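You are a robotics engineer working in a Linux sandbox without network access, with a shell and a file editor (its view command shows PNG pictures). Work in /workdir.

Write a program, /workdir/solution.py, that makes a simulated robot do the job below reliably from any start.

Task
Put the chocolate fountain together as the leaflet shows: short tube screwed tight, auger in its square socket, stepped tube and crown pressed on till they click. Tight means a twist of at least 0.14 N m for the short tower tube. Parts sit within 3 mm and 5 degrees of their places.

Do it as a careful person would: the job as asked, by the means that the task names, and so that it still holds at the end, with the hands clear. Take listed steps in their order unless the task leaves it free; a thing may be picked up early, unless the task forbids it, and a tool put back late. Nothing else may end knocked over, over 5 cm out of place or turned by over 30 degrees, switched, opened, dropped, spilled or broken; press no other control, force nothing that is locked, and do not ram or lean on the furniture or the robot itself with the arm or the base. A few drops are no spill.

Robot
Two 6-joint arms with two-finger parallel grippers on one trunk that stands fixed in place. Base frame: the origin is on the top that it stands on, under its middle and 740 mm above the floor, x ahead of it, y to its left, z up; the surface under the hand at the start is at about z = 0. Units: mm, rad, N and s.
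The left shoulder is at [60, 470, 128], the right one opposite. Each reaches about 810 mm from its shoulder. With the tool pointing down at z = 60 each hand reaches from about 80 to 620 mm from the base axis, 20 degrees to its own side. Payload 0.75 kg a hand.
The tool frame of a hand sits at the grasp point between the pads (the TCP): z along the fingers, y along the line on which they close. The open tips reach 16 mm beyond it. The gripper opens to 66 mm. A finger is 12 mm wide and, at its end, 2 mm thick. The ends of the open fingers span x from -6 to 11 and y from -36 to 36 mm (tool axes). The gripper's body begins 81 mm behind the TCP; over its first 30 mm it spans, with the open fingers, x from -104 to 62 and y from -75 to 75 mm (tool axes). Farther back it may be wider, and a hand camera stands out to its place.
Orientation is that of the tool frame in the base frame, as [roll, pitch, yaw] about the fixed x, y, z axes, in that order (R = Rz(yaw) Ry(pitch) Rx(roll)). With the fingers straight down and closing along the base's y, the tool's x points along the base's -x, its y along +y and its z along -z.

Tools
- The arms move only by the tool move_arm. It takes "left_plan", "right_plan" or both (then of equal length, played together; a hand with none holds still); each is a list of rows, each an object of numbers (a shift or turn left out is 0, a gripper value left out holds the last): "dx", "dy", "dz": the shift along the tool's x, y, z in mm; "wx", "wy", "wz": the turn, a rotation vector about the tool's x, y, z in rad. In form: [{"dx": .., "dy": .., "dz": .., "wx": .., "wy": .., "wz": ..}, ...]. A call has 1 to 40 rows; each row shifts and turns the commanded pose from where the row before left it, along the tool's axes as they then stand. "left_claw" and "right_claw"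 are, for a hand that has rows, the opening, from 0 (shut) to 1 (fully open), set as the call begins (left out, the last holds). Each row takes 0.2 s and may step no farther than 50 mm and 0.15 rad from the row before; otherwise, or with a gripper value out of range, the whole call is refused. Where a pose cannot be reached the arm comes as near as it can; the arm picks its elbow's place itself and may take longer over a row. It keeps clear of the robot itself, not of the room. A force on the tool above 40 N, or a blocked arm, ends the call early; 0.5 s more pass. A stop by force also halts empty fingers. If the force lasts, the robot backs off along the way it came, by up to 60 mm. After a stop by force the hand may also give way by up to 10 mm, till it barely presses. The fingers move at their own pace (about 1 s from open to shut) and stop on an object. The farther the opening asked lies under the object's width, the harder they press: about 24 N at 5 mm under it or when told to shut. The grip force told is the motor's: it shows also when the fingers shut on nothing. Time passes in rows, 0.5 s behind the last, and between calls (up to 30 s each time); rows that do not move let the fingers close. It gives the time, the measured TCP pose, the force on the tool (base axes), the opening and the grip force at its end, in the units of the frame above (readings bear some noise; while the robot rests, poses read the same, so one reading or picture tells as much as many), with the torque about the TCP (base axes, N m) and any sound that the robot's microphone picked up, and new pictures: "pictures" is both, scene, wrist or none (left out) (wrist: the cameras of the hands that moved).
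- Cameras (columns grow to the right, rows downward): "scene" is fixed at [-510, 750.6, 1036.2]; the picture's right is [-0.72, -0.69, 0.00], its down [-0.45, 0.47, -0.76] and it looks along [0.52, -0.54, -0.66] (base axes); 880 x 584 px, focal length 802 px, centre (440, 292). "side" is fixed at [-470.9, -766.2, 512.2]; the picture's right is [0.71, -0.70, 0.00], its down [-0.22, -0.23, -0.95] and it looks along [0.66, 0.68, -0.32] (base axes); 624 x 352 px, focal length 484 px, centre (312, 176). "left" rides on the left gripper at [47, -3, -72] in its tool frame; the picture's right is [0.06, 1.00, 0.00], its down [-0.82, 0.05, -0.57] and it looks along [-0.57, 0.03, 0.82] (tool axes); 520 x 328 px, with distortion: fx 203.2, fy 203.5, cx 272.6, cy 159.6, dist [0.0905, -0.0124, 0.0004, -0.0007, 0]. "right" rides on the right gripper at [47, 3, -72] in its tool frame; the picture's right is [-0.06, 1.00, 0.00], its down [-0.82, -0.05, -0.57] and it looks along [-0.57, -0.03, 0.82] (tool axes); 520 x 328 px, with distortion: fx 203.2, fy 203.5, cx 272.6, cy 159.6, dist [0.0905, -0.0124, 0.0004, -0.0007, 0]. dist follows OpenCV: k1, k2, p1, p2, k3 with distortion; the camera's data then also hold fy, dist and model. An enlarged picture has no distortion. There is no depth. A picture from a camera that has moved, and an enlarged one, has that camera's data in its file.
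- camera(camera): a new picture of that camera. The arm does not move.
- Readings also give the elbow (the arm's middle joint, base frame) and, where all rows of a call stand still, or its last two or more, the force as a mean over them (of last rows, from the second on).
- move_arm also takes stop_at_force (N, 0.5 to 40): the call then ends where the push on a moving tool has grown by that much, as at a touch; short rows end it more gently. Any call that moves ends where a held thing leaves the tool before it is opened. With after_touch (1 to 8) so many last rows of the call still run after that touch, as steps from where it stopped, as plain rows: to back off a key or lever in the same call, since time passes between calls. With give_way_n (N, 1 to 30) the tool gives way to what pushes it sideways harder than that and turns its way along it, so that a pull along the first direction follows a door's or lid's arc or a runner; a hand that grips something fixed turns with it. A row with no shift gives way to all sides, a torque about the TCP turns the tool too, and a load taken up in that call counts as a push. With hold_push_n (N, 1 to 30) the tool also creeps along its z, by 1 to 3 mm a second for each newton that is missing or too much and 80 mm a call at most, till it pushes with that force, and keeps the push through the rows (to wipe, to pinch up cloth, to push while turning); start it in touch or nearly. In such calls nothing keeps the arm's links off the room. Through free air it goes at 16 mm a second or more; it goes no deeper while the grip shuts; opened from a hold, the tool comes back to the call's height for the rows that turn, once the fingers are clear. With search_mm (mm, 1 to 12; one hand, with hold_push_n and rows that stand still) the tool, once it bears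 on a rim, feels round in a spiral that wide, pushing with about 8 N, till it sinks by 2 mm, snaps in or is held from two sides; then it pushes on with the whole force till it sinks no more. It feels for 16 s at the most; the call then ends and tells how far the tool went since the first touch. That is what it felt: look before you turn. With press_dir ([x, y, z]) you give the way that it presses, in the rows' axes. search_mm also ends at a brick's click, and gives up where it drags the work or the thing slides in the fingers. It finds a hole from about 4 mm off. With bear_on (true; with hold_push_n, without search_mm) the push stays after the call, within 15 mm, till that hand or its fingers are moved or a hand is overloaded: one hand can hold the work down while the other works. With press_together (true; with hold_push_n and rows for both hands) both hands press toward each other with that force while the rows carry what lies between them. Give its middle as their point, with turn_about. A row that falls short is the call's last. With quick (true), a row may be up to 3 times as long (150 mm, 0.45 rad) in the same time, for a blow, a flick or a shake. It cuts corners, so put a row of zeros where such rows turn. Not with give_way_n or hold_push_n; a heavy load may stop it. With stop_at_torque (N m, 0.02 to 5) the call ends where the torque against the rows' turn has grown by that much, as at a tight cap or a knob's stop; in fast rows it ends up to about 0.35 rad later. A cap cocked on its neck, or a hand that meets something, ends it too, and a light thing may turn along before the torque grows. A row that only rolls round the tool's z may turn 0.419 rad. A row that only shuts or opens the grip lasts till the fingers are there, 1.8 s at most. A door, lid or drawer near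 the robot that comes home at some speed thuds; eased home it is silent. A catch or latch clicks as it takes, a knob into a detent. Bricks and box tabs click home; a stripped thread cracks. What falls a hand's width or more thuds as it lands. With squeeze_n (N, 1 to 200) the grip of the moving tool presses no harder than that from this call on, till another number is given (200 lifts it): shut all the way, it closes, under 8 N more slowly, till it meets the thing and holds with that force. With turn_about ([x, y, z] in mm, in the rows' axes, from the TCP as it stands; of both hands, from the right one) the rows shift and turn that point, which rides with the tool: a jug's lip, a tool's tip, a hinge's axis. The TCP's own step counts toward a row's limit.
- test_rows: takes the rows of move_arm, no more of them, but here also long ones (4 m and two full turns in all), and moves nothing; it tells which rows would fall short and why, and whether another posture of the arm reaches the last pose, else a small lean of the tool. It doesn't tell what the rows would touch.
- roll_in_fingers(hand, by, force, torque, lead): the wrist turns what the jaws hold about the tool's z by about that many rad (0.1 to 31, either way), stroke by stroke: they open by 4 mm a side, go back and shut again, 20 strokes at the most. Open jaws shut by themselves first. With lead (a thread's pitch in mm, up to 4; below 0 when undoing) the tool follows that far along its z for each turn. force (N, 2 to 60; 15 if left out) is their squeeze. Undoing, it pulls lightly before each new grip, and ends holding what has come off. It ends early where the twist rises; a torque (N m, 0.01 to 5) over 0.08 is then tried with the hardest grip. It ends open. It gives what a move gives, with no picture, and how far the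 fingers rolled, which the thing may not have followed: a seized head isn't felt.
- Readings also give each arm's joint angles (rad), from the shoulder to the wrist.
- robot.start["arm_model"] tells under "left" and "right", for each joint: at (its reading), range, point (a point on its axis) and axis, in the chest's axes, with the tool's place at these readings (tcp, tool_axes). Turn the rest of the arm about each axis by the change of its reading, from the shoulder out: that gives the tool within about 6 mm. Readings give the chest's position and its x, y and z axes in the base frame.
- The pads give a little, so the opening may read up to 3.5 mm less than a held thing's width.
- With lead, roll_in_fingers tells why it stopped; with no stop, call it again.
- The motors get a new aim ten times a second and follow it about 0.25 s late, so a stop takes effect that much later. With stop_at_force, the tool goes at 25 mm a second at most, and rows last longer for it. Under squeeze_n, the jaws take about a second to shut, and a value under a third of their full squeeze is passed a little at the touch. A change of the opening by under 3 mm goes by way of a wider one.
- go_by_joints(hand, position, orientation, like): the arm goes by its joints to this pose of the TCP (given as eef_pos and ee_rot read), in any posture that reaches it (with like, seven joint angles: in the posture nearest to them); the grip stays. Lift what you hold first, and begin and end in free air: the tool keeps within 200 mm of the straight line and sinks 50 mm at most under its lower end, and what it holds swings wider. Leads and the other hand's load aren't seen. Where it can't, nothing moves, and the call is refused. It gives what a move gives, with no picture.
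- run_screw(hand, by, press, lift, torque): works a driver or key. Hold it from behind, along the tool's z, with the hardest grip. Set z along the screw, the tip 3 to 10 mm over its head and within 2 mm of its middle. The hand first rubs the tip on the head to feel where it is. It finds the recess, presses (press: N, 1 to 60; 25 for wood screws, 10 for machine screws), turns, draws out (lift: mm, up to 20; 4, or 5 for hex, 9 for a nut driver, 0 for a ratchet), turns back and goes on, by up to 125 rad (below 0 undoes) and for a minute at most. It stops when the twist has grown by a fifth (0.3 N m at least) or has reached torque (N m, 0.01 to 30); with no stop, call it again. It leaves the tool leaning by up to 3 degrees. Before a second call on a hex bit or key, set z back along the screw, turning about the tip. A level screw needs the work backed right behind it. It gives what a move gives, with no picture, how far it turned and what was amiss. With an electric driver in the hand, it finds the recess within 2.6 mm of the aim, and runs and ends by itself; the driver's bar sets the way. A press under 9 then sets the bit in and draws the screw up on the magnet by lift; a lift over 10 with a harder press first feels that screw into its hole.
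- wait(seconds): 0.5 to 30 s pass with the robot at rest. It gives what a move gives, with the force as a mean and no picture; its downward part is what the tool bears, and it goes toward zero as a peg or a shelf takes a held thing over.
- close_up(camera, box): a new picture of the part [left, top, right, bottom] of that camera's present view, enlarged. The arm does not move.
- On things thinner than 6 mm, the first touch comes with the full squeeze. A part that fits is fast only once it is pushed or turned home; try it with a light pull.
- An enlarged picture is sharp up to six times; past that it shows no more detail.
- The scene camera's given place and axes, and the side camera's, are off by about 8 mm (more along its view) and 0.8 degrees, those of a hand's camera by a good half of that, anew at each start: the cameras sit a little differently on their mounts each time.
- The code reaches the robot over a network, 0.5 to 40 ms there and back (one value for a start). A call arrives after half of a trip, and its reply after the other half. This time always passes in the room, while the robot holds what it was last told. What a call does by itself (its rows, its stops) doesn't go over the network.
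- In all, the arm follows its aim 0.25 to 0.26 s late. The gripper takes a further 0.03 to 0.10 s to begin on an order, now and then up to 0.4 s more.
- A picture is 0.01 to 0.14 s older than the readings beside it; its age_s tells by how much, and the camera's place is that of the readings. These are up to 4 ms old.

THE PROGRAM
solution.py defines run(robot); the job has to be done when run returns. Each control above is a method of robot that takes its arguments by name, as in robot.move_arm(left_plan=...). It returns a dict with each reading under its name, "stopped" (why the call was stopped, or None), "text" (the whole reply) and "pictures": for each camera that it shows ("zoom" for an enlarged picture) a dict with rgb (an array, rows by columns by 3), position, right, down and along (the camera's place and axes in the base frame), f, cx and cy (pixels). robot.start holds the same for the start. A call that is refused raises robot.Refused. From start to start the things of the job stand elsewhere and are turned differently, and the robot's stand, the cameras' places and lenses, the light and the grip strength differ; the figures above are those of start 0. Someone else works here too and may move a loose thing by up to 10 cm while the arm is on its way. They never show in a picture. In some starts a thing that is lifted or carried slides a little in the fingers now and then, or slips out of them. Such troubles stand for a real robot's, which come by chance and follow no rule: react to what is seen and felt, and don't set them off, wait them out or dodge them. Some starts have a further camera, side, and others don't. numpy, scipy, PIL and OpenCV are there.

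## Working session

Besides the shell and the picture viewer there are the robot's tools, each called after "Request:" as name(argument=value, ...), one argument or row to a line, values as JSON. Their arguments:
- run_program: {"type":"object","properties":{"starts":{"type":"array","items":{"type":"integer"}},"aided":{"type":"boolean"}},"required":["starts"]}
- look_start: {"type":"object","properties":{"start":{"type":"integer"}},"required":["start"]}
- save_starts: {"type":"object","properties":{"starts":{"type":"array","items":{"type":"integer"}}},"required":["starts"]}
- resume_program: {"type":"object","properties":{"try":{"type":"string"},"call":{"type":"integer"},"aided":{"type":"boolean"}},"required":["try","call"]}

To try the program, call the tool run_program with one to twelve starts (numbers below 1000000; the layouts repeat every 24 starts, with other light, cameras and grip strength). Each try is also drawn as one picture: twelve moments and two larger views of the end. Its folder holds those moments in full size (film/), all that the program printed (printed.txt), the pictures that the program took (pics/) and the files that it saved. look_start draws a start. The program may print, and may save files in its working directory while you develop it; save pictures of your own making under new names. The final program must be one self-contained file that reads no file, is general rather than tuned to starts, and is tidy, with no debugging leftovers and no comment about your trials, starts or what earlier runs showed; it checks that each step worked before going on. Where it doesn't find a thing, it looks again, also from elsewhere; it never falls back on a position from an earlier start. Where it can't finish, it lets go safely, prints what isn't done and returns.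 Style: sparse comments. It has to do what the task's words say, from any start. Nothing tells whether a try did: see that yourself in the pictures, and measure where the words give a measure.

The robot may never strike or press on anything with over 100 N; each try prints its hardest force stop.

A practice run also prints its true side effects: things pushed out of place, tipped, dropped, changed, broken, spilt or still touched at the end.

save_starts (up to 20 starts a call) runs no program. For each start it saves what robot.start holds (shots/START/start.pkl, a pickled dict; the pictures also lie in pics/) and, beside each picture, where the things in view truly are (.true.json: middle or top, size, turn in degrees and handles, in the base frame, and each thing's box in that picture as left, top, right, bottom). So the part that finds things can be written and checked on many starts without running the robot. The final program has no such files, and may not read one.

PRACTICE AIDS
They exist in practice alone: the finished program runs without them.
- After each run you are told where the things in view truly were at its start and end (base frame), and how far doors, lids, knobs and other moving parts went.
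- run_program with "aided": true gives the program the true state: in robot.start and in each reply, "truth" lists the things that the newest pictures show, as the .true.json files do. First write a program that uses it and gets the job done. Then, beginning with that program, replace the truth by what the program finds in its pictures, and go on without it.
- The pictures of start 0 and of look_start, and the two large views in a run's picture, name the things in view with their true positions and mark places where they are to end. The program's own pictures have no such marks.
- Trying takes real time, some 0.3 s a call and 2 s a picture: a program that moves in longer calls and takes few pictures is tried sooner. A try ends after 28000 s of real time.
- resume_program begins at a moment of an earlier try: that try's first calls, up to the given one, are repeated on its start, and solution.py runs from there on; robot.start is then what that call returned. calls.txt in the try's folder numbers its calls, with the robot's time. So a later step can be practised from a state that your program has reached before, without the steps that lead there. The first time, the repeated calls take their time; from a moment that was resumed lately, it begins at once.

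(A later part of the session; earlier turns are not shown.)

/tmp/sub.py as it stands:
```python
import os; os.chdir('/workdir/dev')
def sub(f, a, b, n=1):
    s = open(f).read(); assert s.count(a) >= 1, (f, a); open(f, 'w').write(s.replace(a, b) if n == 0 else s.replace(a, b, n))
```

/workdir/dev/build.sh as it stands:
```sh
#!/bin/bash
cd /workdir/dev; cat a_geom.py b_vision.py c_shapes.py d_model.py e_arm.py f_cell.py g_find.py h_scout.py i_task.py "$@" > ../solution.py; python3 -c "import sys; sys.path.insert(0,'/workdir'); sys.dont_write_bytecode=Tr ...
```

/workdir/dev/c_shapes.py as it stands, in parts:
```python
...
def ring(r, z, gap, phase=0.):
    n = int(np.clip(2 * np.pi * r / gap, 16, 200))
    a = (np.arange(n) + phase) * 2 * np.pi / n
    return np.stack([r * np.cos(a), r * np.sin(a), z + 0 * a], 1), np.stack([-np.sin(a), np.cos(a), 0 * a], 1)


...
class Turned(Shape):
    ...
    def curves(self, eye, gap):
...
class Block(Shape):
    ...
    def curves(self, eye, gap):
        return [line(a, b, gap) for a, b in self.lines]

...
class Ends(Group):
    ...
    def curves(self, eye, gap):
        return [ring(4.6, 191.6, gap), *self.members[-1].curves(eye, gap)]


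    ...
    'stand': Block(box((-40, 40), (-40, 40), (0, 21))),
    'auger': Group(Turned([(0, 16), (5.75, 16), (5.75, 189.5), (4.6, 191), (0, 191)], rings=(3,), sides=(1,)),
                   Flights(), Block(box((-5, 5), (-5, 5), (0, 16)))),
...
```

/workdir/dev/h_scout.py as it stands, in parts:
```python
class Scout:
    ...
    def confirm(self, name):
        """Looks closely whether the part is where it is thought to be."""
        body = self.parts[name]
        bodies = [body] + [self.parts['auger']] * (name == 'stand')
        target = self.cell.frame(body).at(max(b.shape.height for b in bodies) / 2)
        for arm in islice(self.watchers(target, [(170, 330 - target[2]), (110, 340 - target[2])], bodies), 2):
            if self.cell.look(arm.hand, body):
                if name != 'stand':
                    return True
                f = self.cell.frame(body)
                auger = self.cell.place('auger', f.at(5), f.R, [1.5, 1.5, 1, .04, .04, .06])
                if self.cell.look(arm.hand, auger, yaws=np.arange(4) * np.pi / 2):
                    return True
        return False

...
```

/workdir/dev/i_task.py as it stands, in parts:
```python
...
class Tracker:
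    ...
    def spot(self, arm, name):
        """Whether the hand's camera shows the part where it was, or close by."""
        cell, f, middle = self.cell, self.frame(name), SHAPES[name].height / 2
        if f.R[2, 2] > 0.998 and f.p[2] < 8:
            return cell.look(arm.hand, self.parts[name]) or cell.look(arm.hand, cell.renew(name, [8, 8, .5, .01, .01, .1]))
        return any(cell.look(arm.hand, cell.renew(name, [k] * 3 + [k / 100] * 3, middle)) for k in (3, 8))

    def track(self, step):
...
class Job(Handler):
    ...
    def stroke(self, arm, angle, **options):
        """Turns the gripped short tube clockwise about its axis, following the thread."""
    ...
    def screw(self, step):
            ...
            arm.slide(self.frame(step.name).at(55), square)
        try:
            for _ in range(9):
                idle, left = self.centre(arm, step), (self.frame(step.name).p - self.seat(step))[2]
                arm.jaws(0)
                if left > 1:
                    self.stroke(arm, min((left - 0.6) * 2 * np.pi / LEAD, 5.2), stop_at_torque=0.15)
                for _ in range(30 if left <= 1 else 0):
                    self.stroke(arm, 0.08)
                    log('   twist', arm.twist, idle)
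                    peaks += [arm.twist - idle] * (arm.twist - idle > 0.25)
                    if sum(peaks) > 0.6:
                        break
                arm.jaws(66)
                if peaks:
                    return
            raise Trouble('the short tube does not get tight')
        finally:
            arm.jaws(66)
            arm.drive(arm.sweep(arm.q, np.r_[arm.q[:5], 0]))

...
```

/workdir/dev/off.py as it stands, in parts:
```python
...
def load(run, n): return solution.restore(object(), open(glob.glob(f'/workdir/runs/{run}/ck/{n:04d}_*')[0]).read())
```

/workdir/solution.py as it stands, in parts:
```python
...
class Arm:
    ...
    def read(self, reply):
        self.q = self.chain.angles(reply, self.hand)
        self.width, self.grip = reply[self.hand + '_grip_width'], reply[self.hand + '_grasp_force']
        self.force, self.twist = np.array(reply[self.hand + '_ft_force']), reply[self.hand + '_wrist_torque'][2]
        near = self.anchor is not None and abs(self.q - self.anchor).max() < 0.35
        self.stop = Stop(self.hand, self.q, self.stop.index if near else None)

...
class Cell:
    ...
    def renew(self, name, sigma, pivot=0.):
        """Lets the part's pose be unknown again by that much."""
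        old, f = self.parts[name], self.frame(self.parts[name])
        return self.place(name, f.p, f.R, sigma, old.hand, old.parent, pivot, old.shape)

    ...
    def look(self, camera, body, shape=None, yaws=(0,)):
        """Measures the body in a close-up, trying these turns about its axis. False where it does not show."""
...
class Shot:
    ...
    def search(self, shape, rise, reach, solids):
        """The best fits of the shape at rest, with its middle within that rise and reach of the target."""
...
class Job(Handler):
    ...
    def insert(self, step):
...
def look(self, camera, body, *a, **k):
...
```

Request:
run_program(
  starts=[24,25,26,27,28,29,30,31,32,33,34,35],
  aided=true,
)

```text
start 24: the program ran to its end; ended at 810 s after 501 calls; force stops 0; side effects: none; picture: runs/027_start24/film.png
truly, at the start (base frame, mm): fountain auger middle [132.0, -268.0, 101.0], turned -108.0 degrees; large fountain tier middle [355.0, 213.0, 21.0], turned 3.0 degrees; middle fountain tier middle [275.0, -200.0, 19.0], turned -163.0 degrees; small fountain tier middle [431.0, -436.0, 17.0], turned 7.0 degrees; short tower tube middle [445.0, -221.0, 38.0], turned 94.0 degrees; stepped tower tube middle [112.0, -58.0, 56.0], turned -27.0 degrees; fountain crown middle [95.0, 254.0, 16.0], turned 42.0 degrees; auger stand middle [132.0, -268.0, 11.0], turned -108.0 degrees; fountain base middle [300.0, 0.0, 52.0], turned -90.0 degrees; fountain leaflet middle [562.0, 207.0, 133.0], turned -92.0 degrees
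truly, at the end (base frame, mm): fountain auger middle [300.0, 0.0, 174.0], turned -93.0 degrees; large fountain tier middle [300.0, 0.0, 128.0], turned 25.0 degrees; middle fountain tier middle [300.0, 0.0, 174.0], turned -130.0 degrees; small fountain tier middle [300.0, 1.0, 214.0], turned 163.0 degrees; short tower tube middle [300.0, 0.0, 116.0], turned -54.0 degrees; stepped tower tube middle [300.0, 0.0, 197.0], turned -84.0 degrees; fountain crown middle [300.0, 0.0, 257.0], turned 148.0 degrees; auger stand middle [132.0, -269.0, 11.0], turned -109.0 degrees
middle tier Moved('middle tier')
middle tier Lost('a part has left the right hand')
ALL DONE 2
real 1432 cpu 221

start 25: the program ran to its end; ended at 683 s after 456 calls; force stops 0; side effects: none; picture: runs/027_start25/film.png
truly, at the start (base frame, mm): fountain auger middle [159.0, -334.0, 101.0], turned -114.0 degrees; large fountain tier middle [347.0, 222.0, 21.0], turned -44.0 degrees; middle fountain tier middle [519.0, -161.0, 19.0], turned 16.0 degrees; small fountain tier middle [303.0, -304.0, 17.0], turned 10.0 degrees; short tower tube middle [90.0, -203.0, 38.0], turned -126.0 degrees; stepped tower tube middle [147.0, 256.0, 56.0], turned 92.0 degrees; fountain crown middle [294.0, 397.0, 16.0], turned 128.0 degrees; fountain base middle [300.0, 0.0, 52.0], turned -90.0 degrees; auger stand middle [159.0, -334.0, 11.0], turned -114.0 degrees; fountain leaflet middle [585.0, 316.0, 133.0], turned -91.0 degrees
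truly, at the end (base frame, mm): fountain auger middle [300.0, 0.0, 174.0], turned -91.0 degrees; large fountain tier middle [300.0, 0.0, 128.0], turned -27.0 degrees; middle fountain tier middle [300.0, 0.0, 174.0], turned 67.0 degrees; small fountain tier middle [300.0, 0.0, 214.0], turned 135.0 degrees; short tower tube middle [300.0, 0.0, 116.0], turned 42.0 degrees; stepped tower tube middle [300.0, 0.0, 197.0], turned 22.0 degrees; fountain crown middle [300.0, 0.0, 257.0], turned -18.0 degrees; auger stand middle [158.0, -335.0, 11.0], turned -114.0 degrees; fountain leaflet middle [585.0, 316.0, 133.0], turned -91.0 degrees
ALL DONE 2
real 1303 cpu 157

start 26: the program ran to its end; ended at 683 s after 452 calls; force stops 0; side effects: none; picture: runs/027_start26/film.png
truly, at the start (base frame, mm): fountain auger middle [159.0, -254.0, 101.0], turned -76.0 degrees; large fountain tier middle [294.0, 195.0, 21.0], turned 56.0 degrees; middle fountain tier middle [500.0, -281.0, 19.0], turned 178.0 degrees; small fountain tier middle [334.0, -500.0, 17.0], turned 163.0 degrees; short tower tube middle [143.0, -31.0, 38.0], turned -34.0 degrees; stepped tower tube middle [118.0, 111.0, 56.0], turned 144.0 degrees; fountain crown middle [328.0, 345.0, 16.0], turned 83.0 degrees; fountain base middle [300.0, -50.0, 52.0], turned -90.0 degrees; auger stand middle [159.0, -254.0, 11.0], turned -76.0 degrees; fountain leaflet middle [596.0, 291.0, 133.0], turned -92.0 degrees
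truly, at the end (base frame, mm): fountain auger middle [300.0, -50.0, 174.0], turned -89.0 degrees; large fountain tier middle [301.0, -49.0, 128.0], turned 87.0 degrees; middle fountain tier middle [300.0, -50.0, 174.0], turned -120.0 degrees; small fountain tier middle [300.0, -50.0, 214.0], turned -59.0 degrees; short tower tube middle [300.0, -50.0, 116.0], turned 146.0 degrees; stepped tower tube middle [300.0, -50.0, 197.0], turned 102.0 degrees; fountain crown middle [300.0, -50.0, 257.0], turned -34.0 degrees; auger stand middle [158.0, -256.0, 11.0], turned -76.0 degrees
ALL DONE 2
real 1271 cpu 155

start 27: the program ran to its end; ended at 675 s after 439 calls; force stops 0; side effects: none; picture: runs/027_start27/film.png
truly, at the start (base frame, mm): fountain auger middle [87.0, -116.0, 101.0], turned -75.0 degrees; large fountain tier middle [287.0, 288.0, 21.0], turned -105.0 degrees; middle fountain tier middle [478.0, -182.0, 19.0], turned 80.0 degrees; small fountain tier middle [207.0, -153.0, 17.0], turned 7.0 degrees; short tower tube middle [157.0, -295.0, 38.0], turned -137.0 degrees; stepped tower tube middle [100.0, 46.0, 56.0], turned -96.0 degrees; fountain crown middle [107.0, 172.0, 16.0], turned 89.0 degrees; fountain base middle [300.0, 50.0, 52.0], turned -90.0 degrees; auger stand middle [87.0, -116.0, 11.0], turned -75.0 degrees; fountain leaflet middle [573.0, 246.0, 133.0], turned -88.0 degrees
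truly, at the end (base frame, mm): fountain auger middle [300.0, 50.0, 174.0], turned -5.0 degrees; large fountain tier middle [300.0, 51.0, 128.0], turned -150.0 degrees; middle fountain tier middle [300.0, 49.0, 174.0], turned 157.0 degrees; small fountain tier middle [300.0, 50.0, 214.0], turned 25.0 degrees; short tower tube middle [300.0, 50.0, 116.0], turned -62.0 degrees; stepped tower tube middle [300.0, 50.0, 197.0], turned -48.0 degrees; fountain crown middle [300.0, 50.0, 257.0], turned -178.0 degrees
ALL DONE 2
real 1295 cpu 156

start 28: the program ran to its end; ended at 687 s after 454 calls; force stops 0; side effects: none; picture: runs/027_start28/film.png
truly, at the start (base frame, mm): fountain auger middle [137.0, -176.0, 101.0], turned -114.0 degrees; large fountain tier middle [296.0, 230.0, 21.0], turned 172.0 degrees; middle fountain tier middle [368.0, -227.0, 19.0], turned 132.0 degrees; small fountain tier middle [388.0, -400.0, 17.0], turned -139.0 degrees; short tower tube middle [502.0, -297.0, 38.0], turned 82.0 degrees; stepped tower tube middle [253.0, 365.0, 56.0], turned 28.0 degrees; fountain crown middle [114.0, 284.0, 16.0], turned 106.0 degrees; fountain base middle [300.0, 0.0, 52.0], turned -90.0 degrees; auger stand middle [137.0, -176.0, 11.0], turned -114.0 degrees; fountain leaflet middle [545.0, 313.0, 133.0], turned -92.0 degrees
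truly, at the end (base frame, mm): fountain auger middle [300.0, 0.0, 174.0], turned -95.0 degrees; large fountain tier middle [300.0, 0.0, 128.0], turned 120.0 degrees; middle fountain tier middle [300.0, 0.0, 174.0], turned -165.0 degrees; small fountain tier middle [301.0, 0.0, 214.0], turned -2.0 degrees; short tower tube middle [300.0, 0.0, 116.0], turned -65.0 degrees; stepped tower tube middle [300.0, 0.0, 197.0], turned -90.0 degrees; fountain crown middle [300.0, 0.0, 257.0], turned -146.0 degrees; fountain leaflet middle [545.0, 313.0, 133.0], turned -92.0 degrees
ALL DONE 2
real 1312 cpu 166

start 29: the program ran to its end; ended at 677 s after 452 calls; force stops 0; side effects: none; picture: runs/027_start29/film.png
truly, at the start (base frame, mm): fountain auger middle [98.0, -260.0, 101.0], turned -99.0 degrees; large fountain tier middle [310.0, 267.0, 21.0], turned -84.0 degrees; middle fountain tier middle [453.0, -196.0, 19.0], turned 83.0 degrees; small fountain tier middle [243.0, -438.0, 17.0], turned -90.0 degrees; short tower tube middle [213.0, -167.0, 38.0], turned -87.0 degrees; stepped tower tube middle [171.0, 156.0, 56.0], turned 53.0 degrees; fountain crown middle [133.0, 288.0, 16.0], turned 94.0 degrees; fountain base middle [300.0, 0.0, 52.0], turned -90.0 degrees; auger stand middle [98.0, -260.0, 11.0], turned -99.0 degrees; fountain leaflet middle [580.0, 295.0, 133.0], turned -92.0 degrees
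truly, at the end (base frame, mm): fountain auger middle [300.0, 0.0, 174.0], turned -95.0 degrees; large fountain tier middle [300.0, 0.0, 128.0], turned -53.0 degrees; middle fountain tier middle [300.0, -1.0, 174.0], turned 143.0 degrees; small fountain tier middle [301.0, 0.0, 214.0], turned 61.0 degrees; short tower tube middle [300.0, 0.0, 116.0], turned 78.0 degrees; stepped tower tube middle [300.0, 0.0, 197.0], turned 54.0 degrees; fountain crown middle [300.0, 0.0, 257.0], turned -161.0 degrees
ALL DONE 2
real 1275 cpu 158

start 30: the program ran to its end; ended at 1067 s after 616 calls; force stops 0; side effects: none; picture: runs/027_start30/film.png
truly, at the start (base frame, mm): fountain auger middle [284.0, -207.0, 101.0], turned -60.0 degrees; large fountain tier middle [335.0, 292.0, 21.0], turned -41.0 degrees; middle fountain tier middle [525.0, -141.0, 19.0], turned 4.0 degrees; small fountain tier middle [306.0, -420.0, 17.0], turned -34.0 degrees; short tower tube middle [130.0, 104.0, 38.0], turned 157.0 degrees; stepped tower tube middle [119.0, 19.0, 56.0], turned -153.0 degrees; fountain crown middle [40.0, 295.0, 16.0], turned -167.0 degrees; fountain base middle [300.0, 0.0, 52.0], turned -90.0 degrees; auger stand middle [284.0, -207.0, 11.0], turned -60.0 degrees; fountain leaflet middle [581.0, 286.0, 133.0], turned -90.0 degrees
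truly, at the end (base frame, mm): fountain auger middle [300.0, 0.0, 174.0], turned -2.0 degrees; large fountain tier middle [301.0, 0.0, 128.0], turned -116.0 degrees; middle fountain tier middle [300.0, 0.0, 174.0], turned 29.0 degrees; small fountain tier middle [300.0, 0.0, 214.0], turned 118.0 degrees; stepped tower tube middle [300.0, 0.0, 197.0], turned -104.0 degrees; fountain crown middle [300.0, 0.0, 257.0], turned -29.0 degrees
stepped tube Hidden('the stepped tube does not show in the hand')
middle tier Lost('a part has left the right hand')
ALL DONE 2
real 1823 cpu 314

start 31: the program ran to its end; ended at 684 s after 476 calls; force stops 0; side effects: none; picture: runs/027_start31/film.png
truly, at the start (base frame, mm): fountain auger middle [224.0, -252.0, 101.0], turned -123.0 degrees; large fountain tier middle [341.0, 394.0, 21.0], turned -105.0 degrees; middle fountain tier middle [453.0, -205.0, 19.0], turned 79.0 degrees; small fountain tier middle [421.0, -432.0, 17.0], turned 130.0 degrees; short tower tube middle [10.0, -113.0, 38.0], turned -60.0 degrees; stepped tower tube middle [483.0, -8.0, 56.0], turned -132.0 degrees; fountain crown middle [263.0, 246.0, 16.0], turned -91.0 degrees; auger stand middle [224.0, -252.0, 11.0], turned -123.0 degrees; fountain base middle [300.0, 0.0, 52.0], turned -90.0 degrees; fountain leaflet middle [595.0, 298.0, 133.0], turned -93.0 degrees
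truly, at the end (base frame, mm): fountain auger middle [300.0, 0.0, 174.0], turned -93.0 degrees; large fountain tier middle [300.0, 0.0, 128.0], turned 149.0 degrees; middle fountain tier middle [300.0, 0.0, 174.0], turned 140.0 degrees; small fountain tier middle [300.0, 0.0, 214.0], turned -78.0 degrees; short tower tube middle [300.0, 0.0, 116.0], turned 105.0 degrees; stepped tower tube middle [300.0, 0.0, 197.0], turned -146.0 degrees; fountain crown middle [300.0, 0.0, 257.0], turned 165.0 degrees; auger stand middle [222.0, -253.0, 11.0], turned -123.0 degrees
ALL DONE 2
real 1296 cpu 164

start 32: the program ran to its end; ended at 694 s after 455 calls; force stops 0; side effects: none; picture: runs/027_start32/film.png
truly, at the start (base frame, mm): fountain auger middle [197.0, -263.0, 101.0], turned -86.0 degrees; large fountain tier middle [348.0, 347.0, 21.0], turned -153.0 degrees; middle fountain tier middle [390.0, -210.0, 19.0], turned 36.0 degrees; small fountain tier middle [259.0, -435.0, 17.0], turned -57.0 degrees; short tower tube middle [167.0, -152.0, 38.0], turned -178.0 degrees; stepped tower tube middle [210.0, 529.0, 56.0], turned -34.0 degrees; fountain crown middle [178.0, 305.0, 16.0], turned -30.0 degrees; fountain base middle [300.0, 50.0, 52.0], turned -90.0 degrees; auger stand middle [197.0, -263.0, 11.0], turned -86.0 degrees; fountain leaflet middle [596.0, 303.0, 133.0], turned -89.0 degrees
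truly, at the end (base frame, mm): fountain auger middle [300.0, 50.0, 174.0], turned -94.0 degrees; large fountain tier middle [300.0, 51.0, 128.0], turned 133.0 degrees; middle fountain tier middle [299.0, 50.0, 174.0], turned 127.0 degrees; small fountain tier middle [300.0, 50.0, 214.0], turned 98.0 degrees; short tower tube middle [300.0, 50.0, 116.0], turned -12.0 degrees; stepped tower tube middle [300.0, 50.0, 197.0], turned 165.0 degrees; fountain crown middle [300.0, 50.0, 257.0], turned -117.0 degrees; auger stand middle [198.0, -263.0, 11.0], turned -86.0 degrees
ALL DONE 2
real 1277 cpu 155

start 33: the program ran to its end; ended at 779 s after 493 calls; force stops 0; side effects: none; picture: runs/027_start33/film.png
truly, at the start (base frame, mm): fountain auger middle [135.0, -332.0, 101.0], turned -111.0 degrees; large fountain tier middle [315.0, 212.0, 21.0], turned 80.0 degrees; middle fountain tier middle [458.0, -283.0, 19.0], turned -86.0 degrees; small fountain tier middle [297.0, -368.0, 17.0], turned 71.0 degrees; short tower tube middle [272.0, -257.0, 38.0], turned 174.0 degrees; stepped tower tube middle [159.0, 159.0, 56.0], turned -27.0 degrees; fountain crown middle [197.0, 358.0, 16.0], turned -79.0 degrees; auger stand middle [135.0, -332.0, 11.0], turned -111.0 degrees; fountain base middle [300.0, -50.0, 52.0], turned -90.0 degrees
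truly, at the end (base frame, mm): fountain auger middle [300.0, -50.0, 174.0], turned -92.0 degrees; large fountain tier middle [300.0, -50.0, 128.0], turned 111.0 degrees; middle fountain tier middle [300.0, -50.0, 174.0], turned -28.0 degrees; small fountain tier middle [300.0, -50.0, 214.0], turned 179.0 degrees; short tower tube middle [300.0, -50.0, 116.0], turned 9.0 degrees; stepped tower tube middle [300.0, -50.0, 197.0], turned -47.0 degrees; fountain crown middle [300.0, -50.0, 257.0], turned 133.0 degrees; auger stand middle [135.0, -334.0, 11.0], turned -111.0 degrees
stepped tube Lost('the stepped tube is not in the hand')
stepped tube Lost('a part has left the right hand')
ALL DONE 2
real 1403 cpu 200

start 34: the program ran to its end; ended at 670 s after 454 calls; force stops 0; side effects: none; picture: runs/027_start34/film.png
truly, at the start (base frame, mm): fountain auger middle [213.0, -309.0, 101.0], turned -97.0 degrees; large fountain tier middle [296.0, 342.0, 21.0], turned -76.0 degrees; middle fountain tier middle [486.0, -153.0, 19.0], turned 7.0 degrees; small fountain tier middle [443.0, -392.0, 17.0], turned -43.0 degrees; short tower tube middle [146.0, -151.0, 38.0], turned 157.0 degrees; stepped tower tube middle [112.0, 162.0, 56.0], turned -128.0 degrees; fountain crown middle [114.0, 341.0, 16.0], turned 97.0 degrees; fountain base middle [300.0, 0.0, 52.0], turned -90.0 degrees; auger stand middle [213.0, -309.0, 11.0], turned -97.0 degrees; fountain leaflet middle [579.0, 185.0, 133.0], turned -88.0 degrees
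truly, at the end (base frame, mm): fountain auger middle [301.0, -1.0, 174.0], turned -90.0 degrees; large fountain tier middle [301.0, -1.0, 128.0], turned -150.0 degrees; middle fountain tier middle [300.0, -2.0, 174.0], turned 9.0 degrees; small fountain tier middle [301.0, -1.0, 214.0], turned 93.0 degrees; short tower tube middle [301.0, -1.0, 116.0], turned -40.0 degrees; stepped tower tube middle [301.0, -1.0, 197.0], turned -170.0 degrees; fountain crown middle [301.0, -1.0, 257.0], turned -50.0 degrees; auger stand middle [212.0, -309.0, 11.0], turned -97.0 degrees
ALL DONE 2
real 1264 cpu 159

start 35: the program ran to its end; ended at 720 s after 488 calls; force stops 0; side effects: none; picture: runs/027_start35/film.png
truly, at the start (base frame, mm): fountain auger middle [230.0, -256.0, 101.0], turned -90.0 degrees; large fountain tier middle [316.0, 206.0, 21.0], turned 167.0 degrees; middle fountain tier middle [472.0, -218.0, 19.0], turned -97.0 degrees; small fountain tier middle [518.0, -398.0, 17.0], turned 89.0 degrees; short tower tube middle [462.0, -14.0, 38.0], turned -144.0 degrees; stepped tower tube middle [248.0, 410.0, 56.0], turned 171.0 degrees; fountain crown middle [139.0, 176.0, 16.0], turned 20.0 degrees; fountain base middle [300.0, 0.0, 52.0], turned -90.0 degrees; auger stand middle [230.0, -256.0, 11.0], turned -90.0 degrees; fountain leaflet middle [585.0, 339.0, 133.0], turned -93.0 degrees
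truly, at the end (base frame, mm): fountain auger middle [300.0, 0.0, 174.0], turned -92.0 degrees; large fountain tier middle [300.0, 0.0, 128.0], turned -155.0 degrees; middle fountain tier middle [299.0, -1.0, 174.0], turned -35.0 degrees; small fountain tier middle [300.0, -1.0, 214.0], turned -147.0 degrees; short tower tube middle [300.0, 0.0, 116.0], turned 14.0 degrees; stepped tower tube middle [300.0, 0.0, 197.0], turned 56.0 degrees; fountain crown middle [300.0, 0.0, 257.0], turned -8.0 degrees; auger stand middle [229.0, -257.0, 11.0], turned -90.0 degrees; fountain leaflet middle [585.0, 339.0, 133.0], turned -93.0 degrees
ALL DONE 2
real 1336 cpu 161
```

```bash
cd /workdir/runs; for s in 24 25 26 27 28 29 30 31 32 33 34 35; do echo -n "$s: "; grep -E "^(SEAT|MEASURE).*auger: " 027_start$s/log.txt | grep -oE "auger: \[[^]]*\] turn [-0-9.]+" | awk '{printf "%s ", $NF}'; echo -n " | retries: "; grep -E "^gate" 027_start$s/log.txt | grep -vE "\) 0 " | sed -E "s/gate Gate\(part='([a-z ]+)', high=([0-9]+), low=([0-9.]+).*\) ([0-9]) .*/\1-\2-\3#\4/" | tr '\n' ','; echo -n " | press "; grep -c PRESS 027_start$s/log.txt | tr '\n' ' '; echo -n " rej "; grep -c REJECTED 027_start$s/log.txt; done; grep -h -E "TROUBLE" 027_start*/log.txt | cut -c1-200; grep -h twist 027_start24/log.txt; grep -h -i -E "thud|crack|pop|HEARD" 027_start*/log.txt | grep HEARD | sort | uniq -c
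```

```text
24: -93.0 -93.0  | retries:  | press 7  rej 2
25: -91.0 -91.0  | retries:  | press 2  rej 5
26: -89.0 -89.0  | retries:  | press 4  rej 2
27: -6.0 -5.0  | retries:  | press 2  rej 1
28: -95.0 -95.0  | retries: stepped tube-74-22.8#1, | press 3  rej 0
29: -96.0 -95.0  | retries:  | press 6  rej 1
30: -2.0 -2.0  | retries: short tube-75-0#1,short tube-75-0#2, | press 6  rej 2
31: -94.0 -93.0  | retries: short tube-75-26.8#1, | press 8  rej 0
32: -94.0 -94.0  | retries:  | press 6  rej 0
33: -92.0 -92.0  | retries:  | press 3  rej 0
34: -90.0 -90.0  | retries: stepped tube-74-22.8#1, | press 3  rej 0
35: -92.0 -92.0  | retries:  | press 6  rej 0
TROUBLE Moved('middle tier') middle tier: [207.0, -146.0, 19.0] turn -165.0 tilt 0 base: [300.0, 0.0, 52.0] turn -90.0 tilt 0
TROUBLE Lost('a part has left the right hand') middle tier: [205.0, -149.0, 19.0] turn -169.0 tilt 0 base: [300.0, 0.0, 52.0] turn -90.0 tilt 0
TROUBLE Hidden('the stepped tube does not show in the hand') stepped tube: [120.0, 22.0, 94.0] turn -140.0 tilt 0 base: [300.0, 0.0, 52.0] turn -90.0 tilt 0
TROUBLE Lost('a part has left the right hand') middle tier: [517.0, -158.0, 19.0] turn -17.0 tilt 0 base: [300.0, 0.0, 52.0] turn -90.0 tilt 0
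TROUBLE Lost('the stepped tube is not in the hand') stepped tube: [172.0, 154.0, 58.0] turn -13.0 tilt 7 base: [300.0, -50.0, 52.0] turn -90.0 tilt 0
TROUBLE Lost('a part has left the right hand') stepped tube: [165.0, 153.0, 56.0] turn -13.0 tilt 0 base: [300.0, -50.0, 52.0] turn -90.0 tilt 0
   twist 0.19 0.13
   twist 0.2 0.13
   twist 0.17 0.13
   twist 0.17 0.13
   twist 0.17 0.13
   twist 0.18 0.13
   twist 0.22 0.13
   twist 0.16 0.13
   twist 0.2 0.13
   twist 0.23 0.13
   twist 0.34 0.13
   twist 0.34 0.13
   twist 0.36 0.13
   twist 0.4 0.13
   twist 0.42 0.13
   twist 0.41 0.13
      7    HEARD 'pop'
     31    HEARD 'snap'
```

```bash
cd /workdir/runs; awk '/take stepped/{n++} n==1' 027_start30/log.txt | head -40 | cut -c1-230; echo; awk '/take stepped/{n++} n>=1' 027_start33/log.txt | grep -vE "^  m|hyp" | head -50 | cut -c1-230
```

```text
(no output)
```

```bash
cd /workdir/dev; cat > /tmp/t7.py <<'E'
import sys; sys.dont_write_bytecode=True; sys.path.insert(0,'/workdir')
from solution import *
import pickle
Y = dict(zip(range(24, 36), [-108,-114,-76,-75,-114,-99,-60,-123,-86,-111,-97,-90]))
END = dict(zip(range(24, 36), [-3,-1,1,-6,-5,-6,-2,-4,-4,-2,0,-2]))
yaw = lambda R: np.degrees(np.arctan2(R[1,0], R[0,0]))
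w = lambda a: (a + 45) % 90 - 45
for s in Y:
    rec = pickle.load(open(f'/workdir/runs/027_start{s}/record.pkl','rb'))['record']
    A = [r for r in rec if r['name'] == 'auger' and r['ok']]
    st = [round(w(yaw(r['body'][1]) - Y[s]), 1) for r in rec if r['name'] == 'stand' and r['ok']]
    pre = [round(w(yaw(r['body'][1]) - Y[s]), 1) for r in A if not r['hand'] and r['body'][0][2] < 20]
    held = [r for r in A if r['hand']]
    base = [round(w(yaw(r['body'][1])), 1) for r in rec if r['name'] == 'base' and r['ok'] and held[0]['call'] < r['call'] < held[-1]['call']]
    print(s, 'stand', st, 'auger in stand', pre, 'base', base[-2:], 'held', [round(w(yaw(r['body'][1])), 1) for r in held[-3:]], 'true', END[s])
E
python3 /tmp/t7.py | sed 's/np.float64//g'; cd ../runs; for s in 24 29 31; do echo == $s; grep -E "PRESS|HEARD|SEAT.*step|=====" 027_start$s/log.txt | cut -c1-150 | tail -n +4; done
```

```text
24 stand [(-0.7)] auger in stand [(0.5), (2.4), (3.0)] base [(0.2), (0.1)] held [(0.0), (0.3), (0.0)] true -3
25 stand [(0.5)] auger in stand [(1.8), (0.7), (1.1)] base [(0.4), (0.3)] held [(0.6), (-0.3), (0.3)] true -1
26 stand [(-0.3)] auger in stand [(-0.9), (-1.0), (-0.6)] base [(0.5), (0.5)] held [(0.5), (0.7), (0.7)] true 1
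27 stand [(0.1)] auger in stand [(0.9), (4.1), (6.3)] base [(-0.1), (-0.1)] held [(-0.6), (-0.0), (-0.1)] true -6
28 stand [(-0.9)] auger in stand [(0.3), (3.8), (4.2)] base [(-0.7), (-0.7)] held [(-0.7), (-0.4), (-0.3)] true -5
29 stand [(-0.4)] auger in stand [(0.3), (5.7), (6.3)] base [(-0.3), (-0.3)] held [(-0.3), (-0.2), (-0.1)] true -6
30 stand [(-0.0)] auger in stand [(0.0), (2.6), (2.8)] base [(-0.2), (-0.3)] held [(-0.4), (-0.1), (0.0)] true -2
31 stand [(0.1)] auger in stand [(0.8), (3.1), (3.6)] base [(-0.7), (-0.7)] held [(-0.6), (-0.9), (-0.5)] true -4
32 stand [(-0.1)] auger in stand [(1.0), (3.5), (4.9)] base [(-0.4), (-0.3)] held [(-0.3), (-0.3), (-0.1)] true -4
33 stand [(0.6)] auger in stand [(1.2), (1.3), (2.4)] base [(0.2), (0.2)] held [(-0.2), (0.3), (-0.1)] true -2
34 stand [(-0.7)] auger in stand [(-1.1), (-1.7), (-1.5)] base [(-1.2), (-1.3)] held [(-1.3), (-1.0), (-1.4)] true 0
35 stand [(-0.4)] auger in stand [(1.1), (1.0), (1.7)] base [(-0.1), (-0.1)] held [(-0.4), (0.6), (0.2)] true -2
== 24
===== stepped tube right 55 35.0 True [-0.29  0.5  -0.82]
   HEARD 'snap'
SEAT 2 [-0.29  0.29 -0.19] 1 stepped tube: [300.0, 1.0, 197.0] turn -84.0 tilt 0
===== middle tier right 32 40.000000000000014 True [-0.46  0.45 -0.77]
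===== middle tier right 32 40.00000000000001 True [ 0.62 -0.16 -0.77]
===== middle tier right 32 40.00000000000001 True [ 0.63 -0.11 -0.77]
===== small tier right 28 25.000000000000004 True [ 0.   -0.42 -0.91]
===== crown left 26 25.000000000000004 True [-0.42  0.04 -0.91]
PRESS 273 2 1 None crown: [300.0, 0.0, 258.0] turn 147.0 tilt 0 stepped tube: [300.0, 0.0, 197.0] turn -84.0 tilt 0 base: [300.0, 0.0, 52.0] turn -90.
PRESS 273 -1 1 None crown: [300.0, 1.0, 258.0] turn 148.0 tilt 0 stepped tube: [300.0, 0.0, 197.0] turn -84.0 tilt 0 base: [300.0, 0.0, 52.0] turn -90
   HEARD 'snap'
PRESS 273 -4 2 snap crown: [300.0, 0.0, 257.0] turn 148.0 tilt 0 stepped tube: [300.0, 0.0, 197.0] turn -84.0 tilt 0 base: [300.0, 0.0, 52.0] turn -90
   HEARD 'pop'
PRESS 215 2 1 None crown: [300.0, 0.0, 257.0] turn 148.0 tilt 0 stepped tube: [300.0, 0.0, 197.0] turn -84.0 tilt 0 base: [300.0, 0.0, 52.0] turn -90.
PRESS 215 -1 1 None crown: [300.0, 0.0, 257.0] turn 148.0 tilt 0 stepped tube: [300.0, 0.0, 197.0] turn -84.0 tilt 0 base: [300.0, 0.0, 52.0] turn -90
PRESS 215 -4 1 None crown: [300.0, 0.0, 257.0] turn 148.0 tilt 0 stepped tube: [300.0, 0.0, 197.0] turn -84.0 tilt 0 base: [300.0, 0.0, 52.0] turn -90
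   HEARD 'snap'
PRESS 215 -7 2 snap crown: [300.0, 0.0, 257.0] turn 148.0 tilt 0 stepped tube: [300.0, 0.0, 197.0] turn -84.0 tilt 0 base: [300.0, 0.0, 52.0] turn -90
== 29
===== stepped tube right 55 35.0 True [ 0.28  0.5  -0.82]
SEAT 2 [0.63 0.95 0.75] 0 stepped tube: [300.0, 1.0, 198.0] turn 54.0 tilt 0
SEAT 4 [0.44 0.92 0.84] 0 stepped tube: [301.0, 1.0, 198.0] turn 54.0 tilt 1
   HEARD 'snap'
SEAT 7 [-0.11  0.09 -0.07] 1 stepped tube: [300.0, 0.0, 197.0] turn 54.0 tilt 0
===== middle tier right 32 40.00000000000001 True [ 0.57 -0.3  -0.77]
===== small tier right 28 25.000000000000004 True [ 0.01 -0.42 -0.91]
   HEARD 'pop'
PRESS 253 2 0 None crown: [133.0, 288.0, 16.0] turn 94.0 tilt 0 stepped tube: [300.0, 0.0, 197.0] turn 54.0 tilt 0 base: [300.0, 0.0, 52.0] turn -90.0
PRESS 253 -1 0 None crown: [133.0, 288.0, 16.0] turn 94.0 tilt 0 stepped tube: [300.0, 0.0, 197.0] turn 54.0 tilt 0 base: [300.0, 0.0, 52.0] turn -90.
PRESS 253 -4 0 None crown: [133.0, 288.0, 16.0] turn 94.0 tilt 0 stepped tube: [300.0, 0.0, 197.0] turn 54.0 tilt 0 base: [300.0, 0.0, 52.0] turn -90.
   HEARD 'snap'
PRESS 253 -7 1 snap crown: [133.0, 288.0, 16.0] turn 94.0 tilt 0 stepped tube: [300.0, 0.0, 197.0] turn 54.0 tilt 0 base: [300.0, 0.0, 52.0] turn -90.
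===== crown left 26 25.000000000000064 True [-0.41 -0.08 -0.91]
PRESS 273 2 1 None crown: [300.0, 0.0, 258.0] turn -160.0 tilt 1 stepped tube: [300.0, 0.0, 197.0] turn 54.0 tilt 0 base: [300.0, 0.0, 52.0] turn -90.
   HEARD 'snap'
PRESS 273 -1 2 snap crown: [300.0, 0.0, 257.0] turn -161.0 tilt 0 stepped tube: [300.0, 0.0, 197.0] turn 54.0 tilt 0 base: [300.0, 0.0, 52.0] turn -90
== 31
===== stepped tube right 55 35.0 True [ 0.12  0.56 -0.82]
   HEARD 'snap'
SEAT 2 [ 0.26 -0.19  0.61] 1 stepped tube: [300.0, 0.0, 197.0] turn -146.0 tilt 0
===== middle tier right 32 40.00000000000001 True [ 0.57 -0.31 -0.77]
===== small tier right 28 25.000000000000004 True [ 0.01 -0.42 -0.91]
===== crown left 26 25.000000000000004 True [ 0.32  0.27 -0.91]
PRESS 273 2 1 None crown: [300.0, 0.0, 258.0] turn 165.0 tilt 0 stepped tube: [300.0, 0.0, 197.0] turn -146.0 tilt 0 base: [300.0, 0.0, 52.0] turn -90
PRESS 273 -1 1 None crown: [300.0, 0.0, 258.0] turn 165.0 tilt 0 stepped tube: [300.0, 0.0, 197.0] turn -146.0 tilt 0 base: [300.0, 0.0, 52.0] turn -9
PRESS 273 -4 1 None crown: [300.0, 0.0, 258.0] turn 165.0 tilt 2 stepped tube: [300.0, 0.0, 197.0] turn -146.0 tilt 0 base: [300.0, 0.0, 52.0] turn -9
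   HEARD 'snap'
PRESS 273 -7 2 snap crown: [300.0, 0.0, 257.0] turn 165.0 tilt 0 stepped tube: [300.0, 0.0, 197.0] turn -146.0 tilt 0 base: [300.0, 0.0, 52.0] turn -9
   HEARD 'pop'
PRESS 215 2 1 None crown: [300.0, 0.0, 257.0] turn 165.0 tilt 0 stepped tube: [300.0, 0.0, 197.0] turn -146.0 tilt 0 base: [300.0, 0.0, 52.0] turn -90
PRESS 215 -1 1 None crown: [300.0, 0.0, 257.0] turn 165.0 tilt 0 stepped tube: [300.0, 0.0, 197.0] turn -146.0 tilt 0 base: [300.0, 0.0, 52.0] turn -9
PRESS 215 -4 1 None crown: [300.0, 0.0, 257.0] turn 165.0 tilt 0 stepped tube: [300.0, 0.0, 197.0] turn -146.0 tilt 0 base: [300.0, 0.0, 52.0] turn -9
   HEARD 'snap'
PRESS 215 -7 2 snap crown: [300.0, 0.0, 257.0] turn 165.0 tilt 0 stepped tube: [300.0, 0.0, 197.0] turn -146.0 tilt 0 base: [300.0, 0.0, 52.0] turn -9
```

```bash
cd /workdir/runs; awk '/===== stepped/{n++} n==1' 027_start30/log.txt | grep -v hyp | head -24 | cut -c1-210; echo; awk '/===== stepped/{n++} n==1' 027_start33/log.txt | grep -vE "hyp" | head -24 | cut -c1-210; for s in 24 25 26 27 28 29 30 31 32 33 34 35; do grep -h "MEASURE short" 027_start$s/log.txt | tail -1 | grep -oE "short tube: \[[^]]*\] turn [-0-9.]+" | awk '{printf "%s ", $NF}'; done; echo; for s in 24 25 26 27 28 29 30 31 32 33 34 35; do grep -h "twist" 027_start$s/log.txt | tail -9 | awk '{printf "%s ", $2} END {print " idle", $3}'; done
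```

```text
===== stepped tube left 55 35.0 True [-0.04 -0.57 -0.82]
  m259 t=404 right 12 -> [ 278.6 -472.7  377.9] err [-1.4 -2.7 -0.1] rot 1.4 F [ 0.7  1.4 -5.4] w 65.8 
    > 260 move_arm {'left_claw': 1.0}  w 65.8 65.8
  m260 t=408 left 17 -> [120.7  21.8 157.9] err [-1.3 -1.   1.5] rot 0.7 F [-1.6 -0.7  2.7] w 65.8 
  look 261 left stepped tube d=203 q=0.61 n=337 moved [-0.1   1.12 -0.49] 0.2deg chi 3 | true [119.0, 19.0, 56.0] tilt 0 off [2.8 1.3 0.3]
  m262 t=410 left 1 -> [123.1  23.6 145. ] err [1.1 0.4 0.8] rot 0.4 F [-0.4 -2.2  4.5] w 65.8 
  m263 t=412 left 5 -> [121.5  23.   70.6] err [-0.5 -0.3  0.4] rot 0.2 F [ 0.1 -3.4  5.2] w 65.8 
  m264 t=413 left 1 -> [122.   22.2  65.2] err [-0. -1.  1.] rot 0.1 F [-1.1 -1.9  4.8] w 65.8 
  m265 t=414 left 1 -> [122.   23.2  63.7] err [-0.  -0.  -0.5] rot 0.1 F [  1.1 -10.2  -2.1] w 65.8 
  look 266 left stepped tube d=122 q=0.63 n=217 moved [-0.53  0.2  -0.07] 0.1deg chi 3 | true [119.0, 19.0, 56.0] tilt 0 off [2.6 1.4 0.3]
    > 267 move_arm {'left_claw': 0.0}  w 39.4 65.8
  m268 t=418 left 7 -> [124.3  26.9 150.9] err [ 1.7  2.9 -4.6] rot 0.5 F [ 0.2  0.5 -8.1] w 33.3 
  look 269 left stepped tube* d=122 q=0.25 n=189 moved [ 1.16 -4.05  7.31] 8.1deg REJECTED | true [120.0, 22.0, 94.0] tilt 0 off [ 3.3  1.4 49.7]
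  look 270 left stepped tube* d=122 q=0.26 n=190 moved [ 1.97 -4.18  7.18] 8.0deg REJECTED | true [120.0, 22.0, 94.0] tilt 0 off [ 3.3  1.4 49.7]
  look right stepped tube: not in view
TROUBLE Hidden('the stepped tube does not show in the hand') stepped tube: [120.0, 22.0, 94.0] turn -140.0 tilt 0 base: [300.0, 0.0, 52.0] turn -90.0 tilt 0
CHECKPOINT 270 recover stepped tube
    > 271 move_arm {'left_claw': 0.0}  w 33.3 65.8
  m272 t=422 left 1 -> [124.3  26.1 152.2] err [ 0.1 -0.5  0.3] rot 0.1 F [-1.2 -1.1  0.3] w 33.3 
  m273 t=423 left 2 -> [123.6  25.9 143.1] err [-0.5 -0.7  1.1] rot 0.3 F [-0.7 -0.8  3.8] w 33.3 
    > 274 move_arm {'stop_at_force': 12} stopped in row 11 (left hand): the force on the tool changed by as much as was asked; the commanded pose now lies on the row's line, as far along as the tool got w 33.3 
  m274 t=426 left 18 -> [123.3  20.7 113.8] err [-0.8 -5.9 55.6] rot 1.6 F [-0.2  1.2 -2.4] w 33.3 stopped in row 11 (left hand): the force on the tool changed by as much as was asked; the commanded pose now li
    > 275 move_arm {'left_claw': 1.0}  w 66.1 65.8
  m276 t=430 left 6 -> [125.1  50.9 192.1] err [-0.2  1.4 -2.3] rot 0.3 F [-1.4  0.9 -6.4] w 66.1 

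===== stepped tube right 55 35.0 True [ 0.02  0.57 -0.82]
  m257 t=391 left 24 -> [281.5 473.8 377.9] err [ 1.4  4.  -0.2] rot 1.5 F [ 1.  -0.6 -4.6] w 65.8 
    > 258 move_arm {'right_claw': 1.0}  w 65.8 65.5
  m258 t=394 right 11 -> [155.9 158.4 156.1] err [ 3.2 -0.4  0.3] rot 0.6 F [ -2.3 -17.2  -2.9] w 65.5 
  look 259 right stepped tube d=200 q=0.59 n=310 moved [-0.07  0.04 -0.95] 0.1deg chi 1 | true [159.0, 159.0, 56.0] tilt 0 off [-6.9  2.2  0.1]
  m260 t=396 right 1 -> [153.6 158.9 146.3] err [1.6 0.7 2.3] rot 0.2 F [ 2.6 12.7  1.7] w 65.5 
  m261 t=397 right 1 -> [153.7 159.1 144.7] err [1.8 0.8 0.6] rot 0.2 F [ 2.6 11.4  1.7] w 65.5 
  m262 t=398 right 5 -> [152.7 158.4  70.2] err [0.7 0.1 0.2] rot 0.5 F [0.4 1.1 3.6] w 65.5 
  m263 t=399 right 1 -> [151.8 157.3  64. ] err [-0.2 -1.  -0. ] rot 0.3 F [0.  1.7 3.7] w 65.5 
  look 264 right stepped tube d=121 q=0.50 n=208 moved [ 0.22 -0.1  -0.16] 0.1deg chi 1 | true [159.0, 159.0, 56.0] tilt 0 off [-7.1  2.1  0.1]
    > 265 move_arm {'right_claw': 0.0}  w 65.8 39.2
  m266 t=404 right 7 -> [151.7 157.2 150.3] err [ 0.1  0.9 -3.5] rot 0.5 F [ 1.3  0.1 -7.1] w 0.3 
TROUBLE Lost('the stepped tube is not in the hand') stepped tube: [172.0, 154.0, 58.0] turn -13.0 tilt 7 base: [300.0, -50.0, 52.0] turn -90.0 tilt 0
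CHECKPOINT 266 recover stepped tube
    > 267 move_arm {'right_claw': 0.0} stopped in row 1 (right hand): the held thing left the tool; the commanded pose is now the measured one w 65.8 0.0
TROUBLE Lost('a part has left the right hand') stepped tube: [165.0, 153.0, 56.0] turn -13.0 tilt 0 base: [300.0, -50.0, 52.0] turn -90.0 tilt 0
CHECKPOINT 267 recover stepped tube
    > 268 move_arm {'right_claw': 0.0}  w 65.8 0.0
    > 269 move_arm {'right_claw': 1.0}  w 65.8 66.1
  m270 t=410 right 5 -> [152.1 158.1 219.4] err [ 0.4  0.7 -1.5] rot 0.1 F [ -3.8 -19.4  -7.3] w 66.1 
  m273 t=416 right 26 -> [ 279.  -474.4  374.8] err [-1.1 -4.3 -3.3] rot 1.1 F [4.  1.7 5.5] w 66.1 
  m274 t=420 left 13 -> [ 68.1 166.4 322.4] err [-1.5 -0.5 -3.4] rot 1.3 F [ 0.9  6.7 -5.1] w 65.8 
  m276 t=423 left 11 -> [362.7 423.6 324.7] err [-2.3  3.4 -1.1] rot 1.3 F [-0.7 -0.4  0.2] w 65.8 
  m278 t=425 left 6 -> [174.1 393.5 326.8] err [0.4 0.4 1. ] rot 0.9 F [ 4.2 -1.8  4.5] w 65.8 
-54.0 42.0 146.0 -62.0 -65.0 78.0 -23.0 105.0 -12.0 9.0 -40.0 14.0 
0.16 0.2 0.23 0.34 0.34 0.36 0.4 0.42 0.41  idle 0.13
0.14 0.14 0.16 0.24 0.21 0.26 0.34 0.37 0.37  idle 0.08
0.17 0.21 0.13 0.26 0.34 0.37 0.34 0.44 0.6  idle 0.12
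0.14 0.2 0.23 0.26 0.31 0.36 0.36 0.42 0.75  idle 0.14
0.26 0.3 0.36 0.37 0.37 0.47 0.31 0.34 0.55  idle 0.16
0.16 0.18 0.22 0.28 0.27 0.35 0.41 0.38 0.5  idle 0.12
0.22 0.27 0.25 0.29 0.31 0.36 0.41 0.38 0.76  idle 0.13
0.16 0.23 0.22 0.3 0.35 0.32 0.4 0.38 0.83  idle 0.1
0.18 0.14 0.2 0.25 0.3 0.33 0.37 0.4 0.39  idle 0.11
0.17 0.27 0.26 0.32 0.38 0.36 0.36 0.44 0.69  idle 0.16
0.19 0.22 0.22 0.26 0.3 0.31 0.36 0.37 0.73  idle 0.12
0.16 0.17 0.26 0.29 0.33 0.38 0.4 0.34 0.76  idle 0.11
```

```bash
cd /workdir/dev; cat > /tmp/e.py <<'E'
exec(open('/tmp/sub.py').read())
sub('c_shapes.py', "(5.75, 189.5), (4.6, 191), (0, 191)]", "(5.75, 190.2), (4.6, 191.7), (0, 191.7)]")
sub('c_shapes.py', "return [ring(4.6, 191.6, gap), *self.members[-1].curves(eye, gap)]", "return [ring(*self.members[0].section[3], gap), *self.members[-1].curves(eye, gap)]")
sub('h_scout.py', "[1.5, 1.5, 1, .04, .04, .06]", "[1.5, 1.5, 1, .04, .04, .02]")
sub('i_task.py', """        if f.R[2, 2] > 0.998 and f.p[2] < 8:
            return cell.look(arm.hand, self.parts[name]) or cell.look(arm.hand, cell.renew(name, [8, 8, .5, .01, .01, .1]))
        return any(cell.look(arm.hand, cell.renew(name, [k] * 3 + [k / 100] * 3, middle)) for k in (3, 8))
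""", """        if f.R[2, 2] > 0.99 and f.p[2] < 8 and name == 'auger':
            return cell.look(arm.hand, self.parts[name])
        if f.R[2, 2] > 0.998 and f.p[2] < 8:
            return (cell.look(arm.hand, self.parts[name])
                    or cell.look(arm.hand, cell.renew(name, [8, 8, .5, .01, .01, .1])))
        return any(cell.look(arm.hand, cell.renew(name, [k] * 3 + [k / 100] * 3, middle)) for k in (3, 8))
""")
sub('i_task.py', """                    self.stroke(arm, 0.08)
""", """                    self.stroke(arm, 0.04 if peaks else 0.08)
""")
sub('i_task.py', """                    if sum(peaks) > 0.6:
""", """                    if len(peaks) > 3 or arm.twist - idle > 0.4:
""")
E
python3 /tmp/e.py; cat > final.sh <<'E'
#!/bin/bash
cd /workdir/dev; cat [a-j]_*.py | grep -vE '^\s*log\(|^\s*print\(step.name, repr' > ../solution.py; python3 -B -c "import sys; sys.path.insert(0,'/workdir'); import solution"; awk 'length > 120 {print FILENAME": "FNR": "length}' ../solution.py; wc -l ../solution.py
E
chmod +x final.sh; ./final.sh; awk 'length > 120' ../solution.py; grep -nE "truth|log\(|print\(" ../solution.py; python3 - <<'E'
import ast, re, collections
src = open('/workdir/solution.py').read(); tree = ast.parse(src)
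words = collections.Counter(re.findall(r'[A-Za-z_]\w*', src))
print('once:', [w for w, n in words.items() if n == 1 and re.search(rf'(def|class|import) {w}\b|^{w} =|self\.{w}\b.* = |, {w}\b.*=', src, re.M)])
for f in ast.walk(tree):
    if isinstance(f, ast.FunctionDef):
        st = {n.id for n in ast.walk(f) if isinstance(n, ast.Name) and isinstance(n.ctx, ast.Store)} | {a.arg for a in f.args.args}
        ld = {n.id for n in ast.walk(f) if isinstance(n, ast.Name) and isinstance(n.ctx, ast.Load)}
        if st - ld - {'_', 'self'}: print(f.name, st - ld - {'_', 'self'})
E
```

```text
../solution.py: 270: 121
../solution.py: 897: 122
../solution.py: 1448: 124
../solution.py: 1784: 122
../solution.py: 1863: 121
../solution.py: 1914: 121
2037 ../solution.py
    field = (np.dstack(edge_field(400 * tint, 1.2)) + 0.5 * np.dstack(edge_field(level, 1.2))) * pic.shows(uv)[..., None]
        return Picture(self.call('close_up', camera=camera, box=corners.round().astype(int).tolist())['pictures']['zoom'])
    return min(gap_between(hand(a, u), hand(b, v)) for u, v in ((0, 0), (1, 0), (0, 1), (25, 0), (0, 25), (55, 0), (0, 55)))
                self.cell.place('auger', *screwed(f.p, f.R, angle), [1, 1, 1, .01, .01, .01], arm.hand, pivot=step.height)
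        arm = min(cell.arms.values(), key=lambda arm: norm(foot - arm.chain.shoulder) + 0.1 * norm(foot - arm.pose()[0]))
        """Presses till the part's joint and all below it have clicked. The small tier passes a push to the lower one."""
269:    tint = np.log(level + 20) - np.log(level + 20).mean(2, keepdims=True)
1154:            score = np.exp(np.mean([np.log(self.response(*ring(r, z, 1))) for r, z in MARKS[name]], 0))
2037:        print(f'Stopped, as {error}. Not done:', ', '.join(step.name for step in STEPS if step.name not in job.done))
once: ['rcond', 'method', 'check_valid', 'endpoint', 'keepdims', 'fx', 'interpolation', 'prepend', 'initial', 'return_inverse', 'force', 'reverse', 'minlength', 'full_matrices', 'default', 'stop_at_force', 'stop_at_torque']
curves {'eye'}
curves {'eye'}
misfit {'weight'}
```

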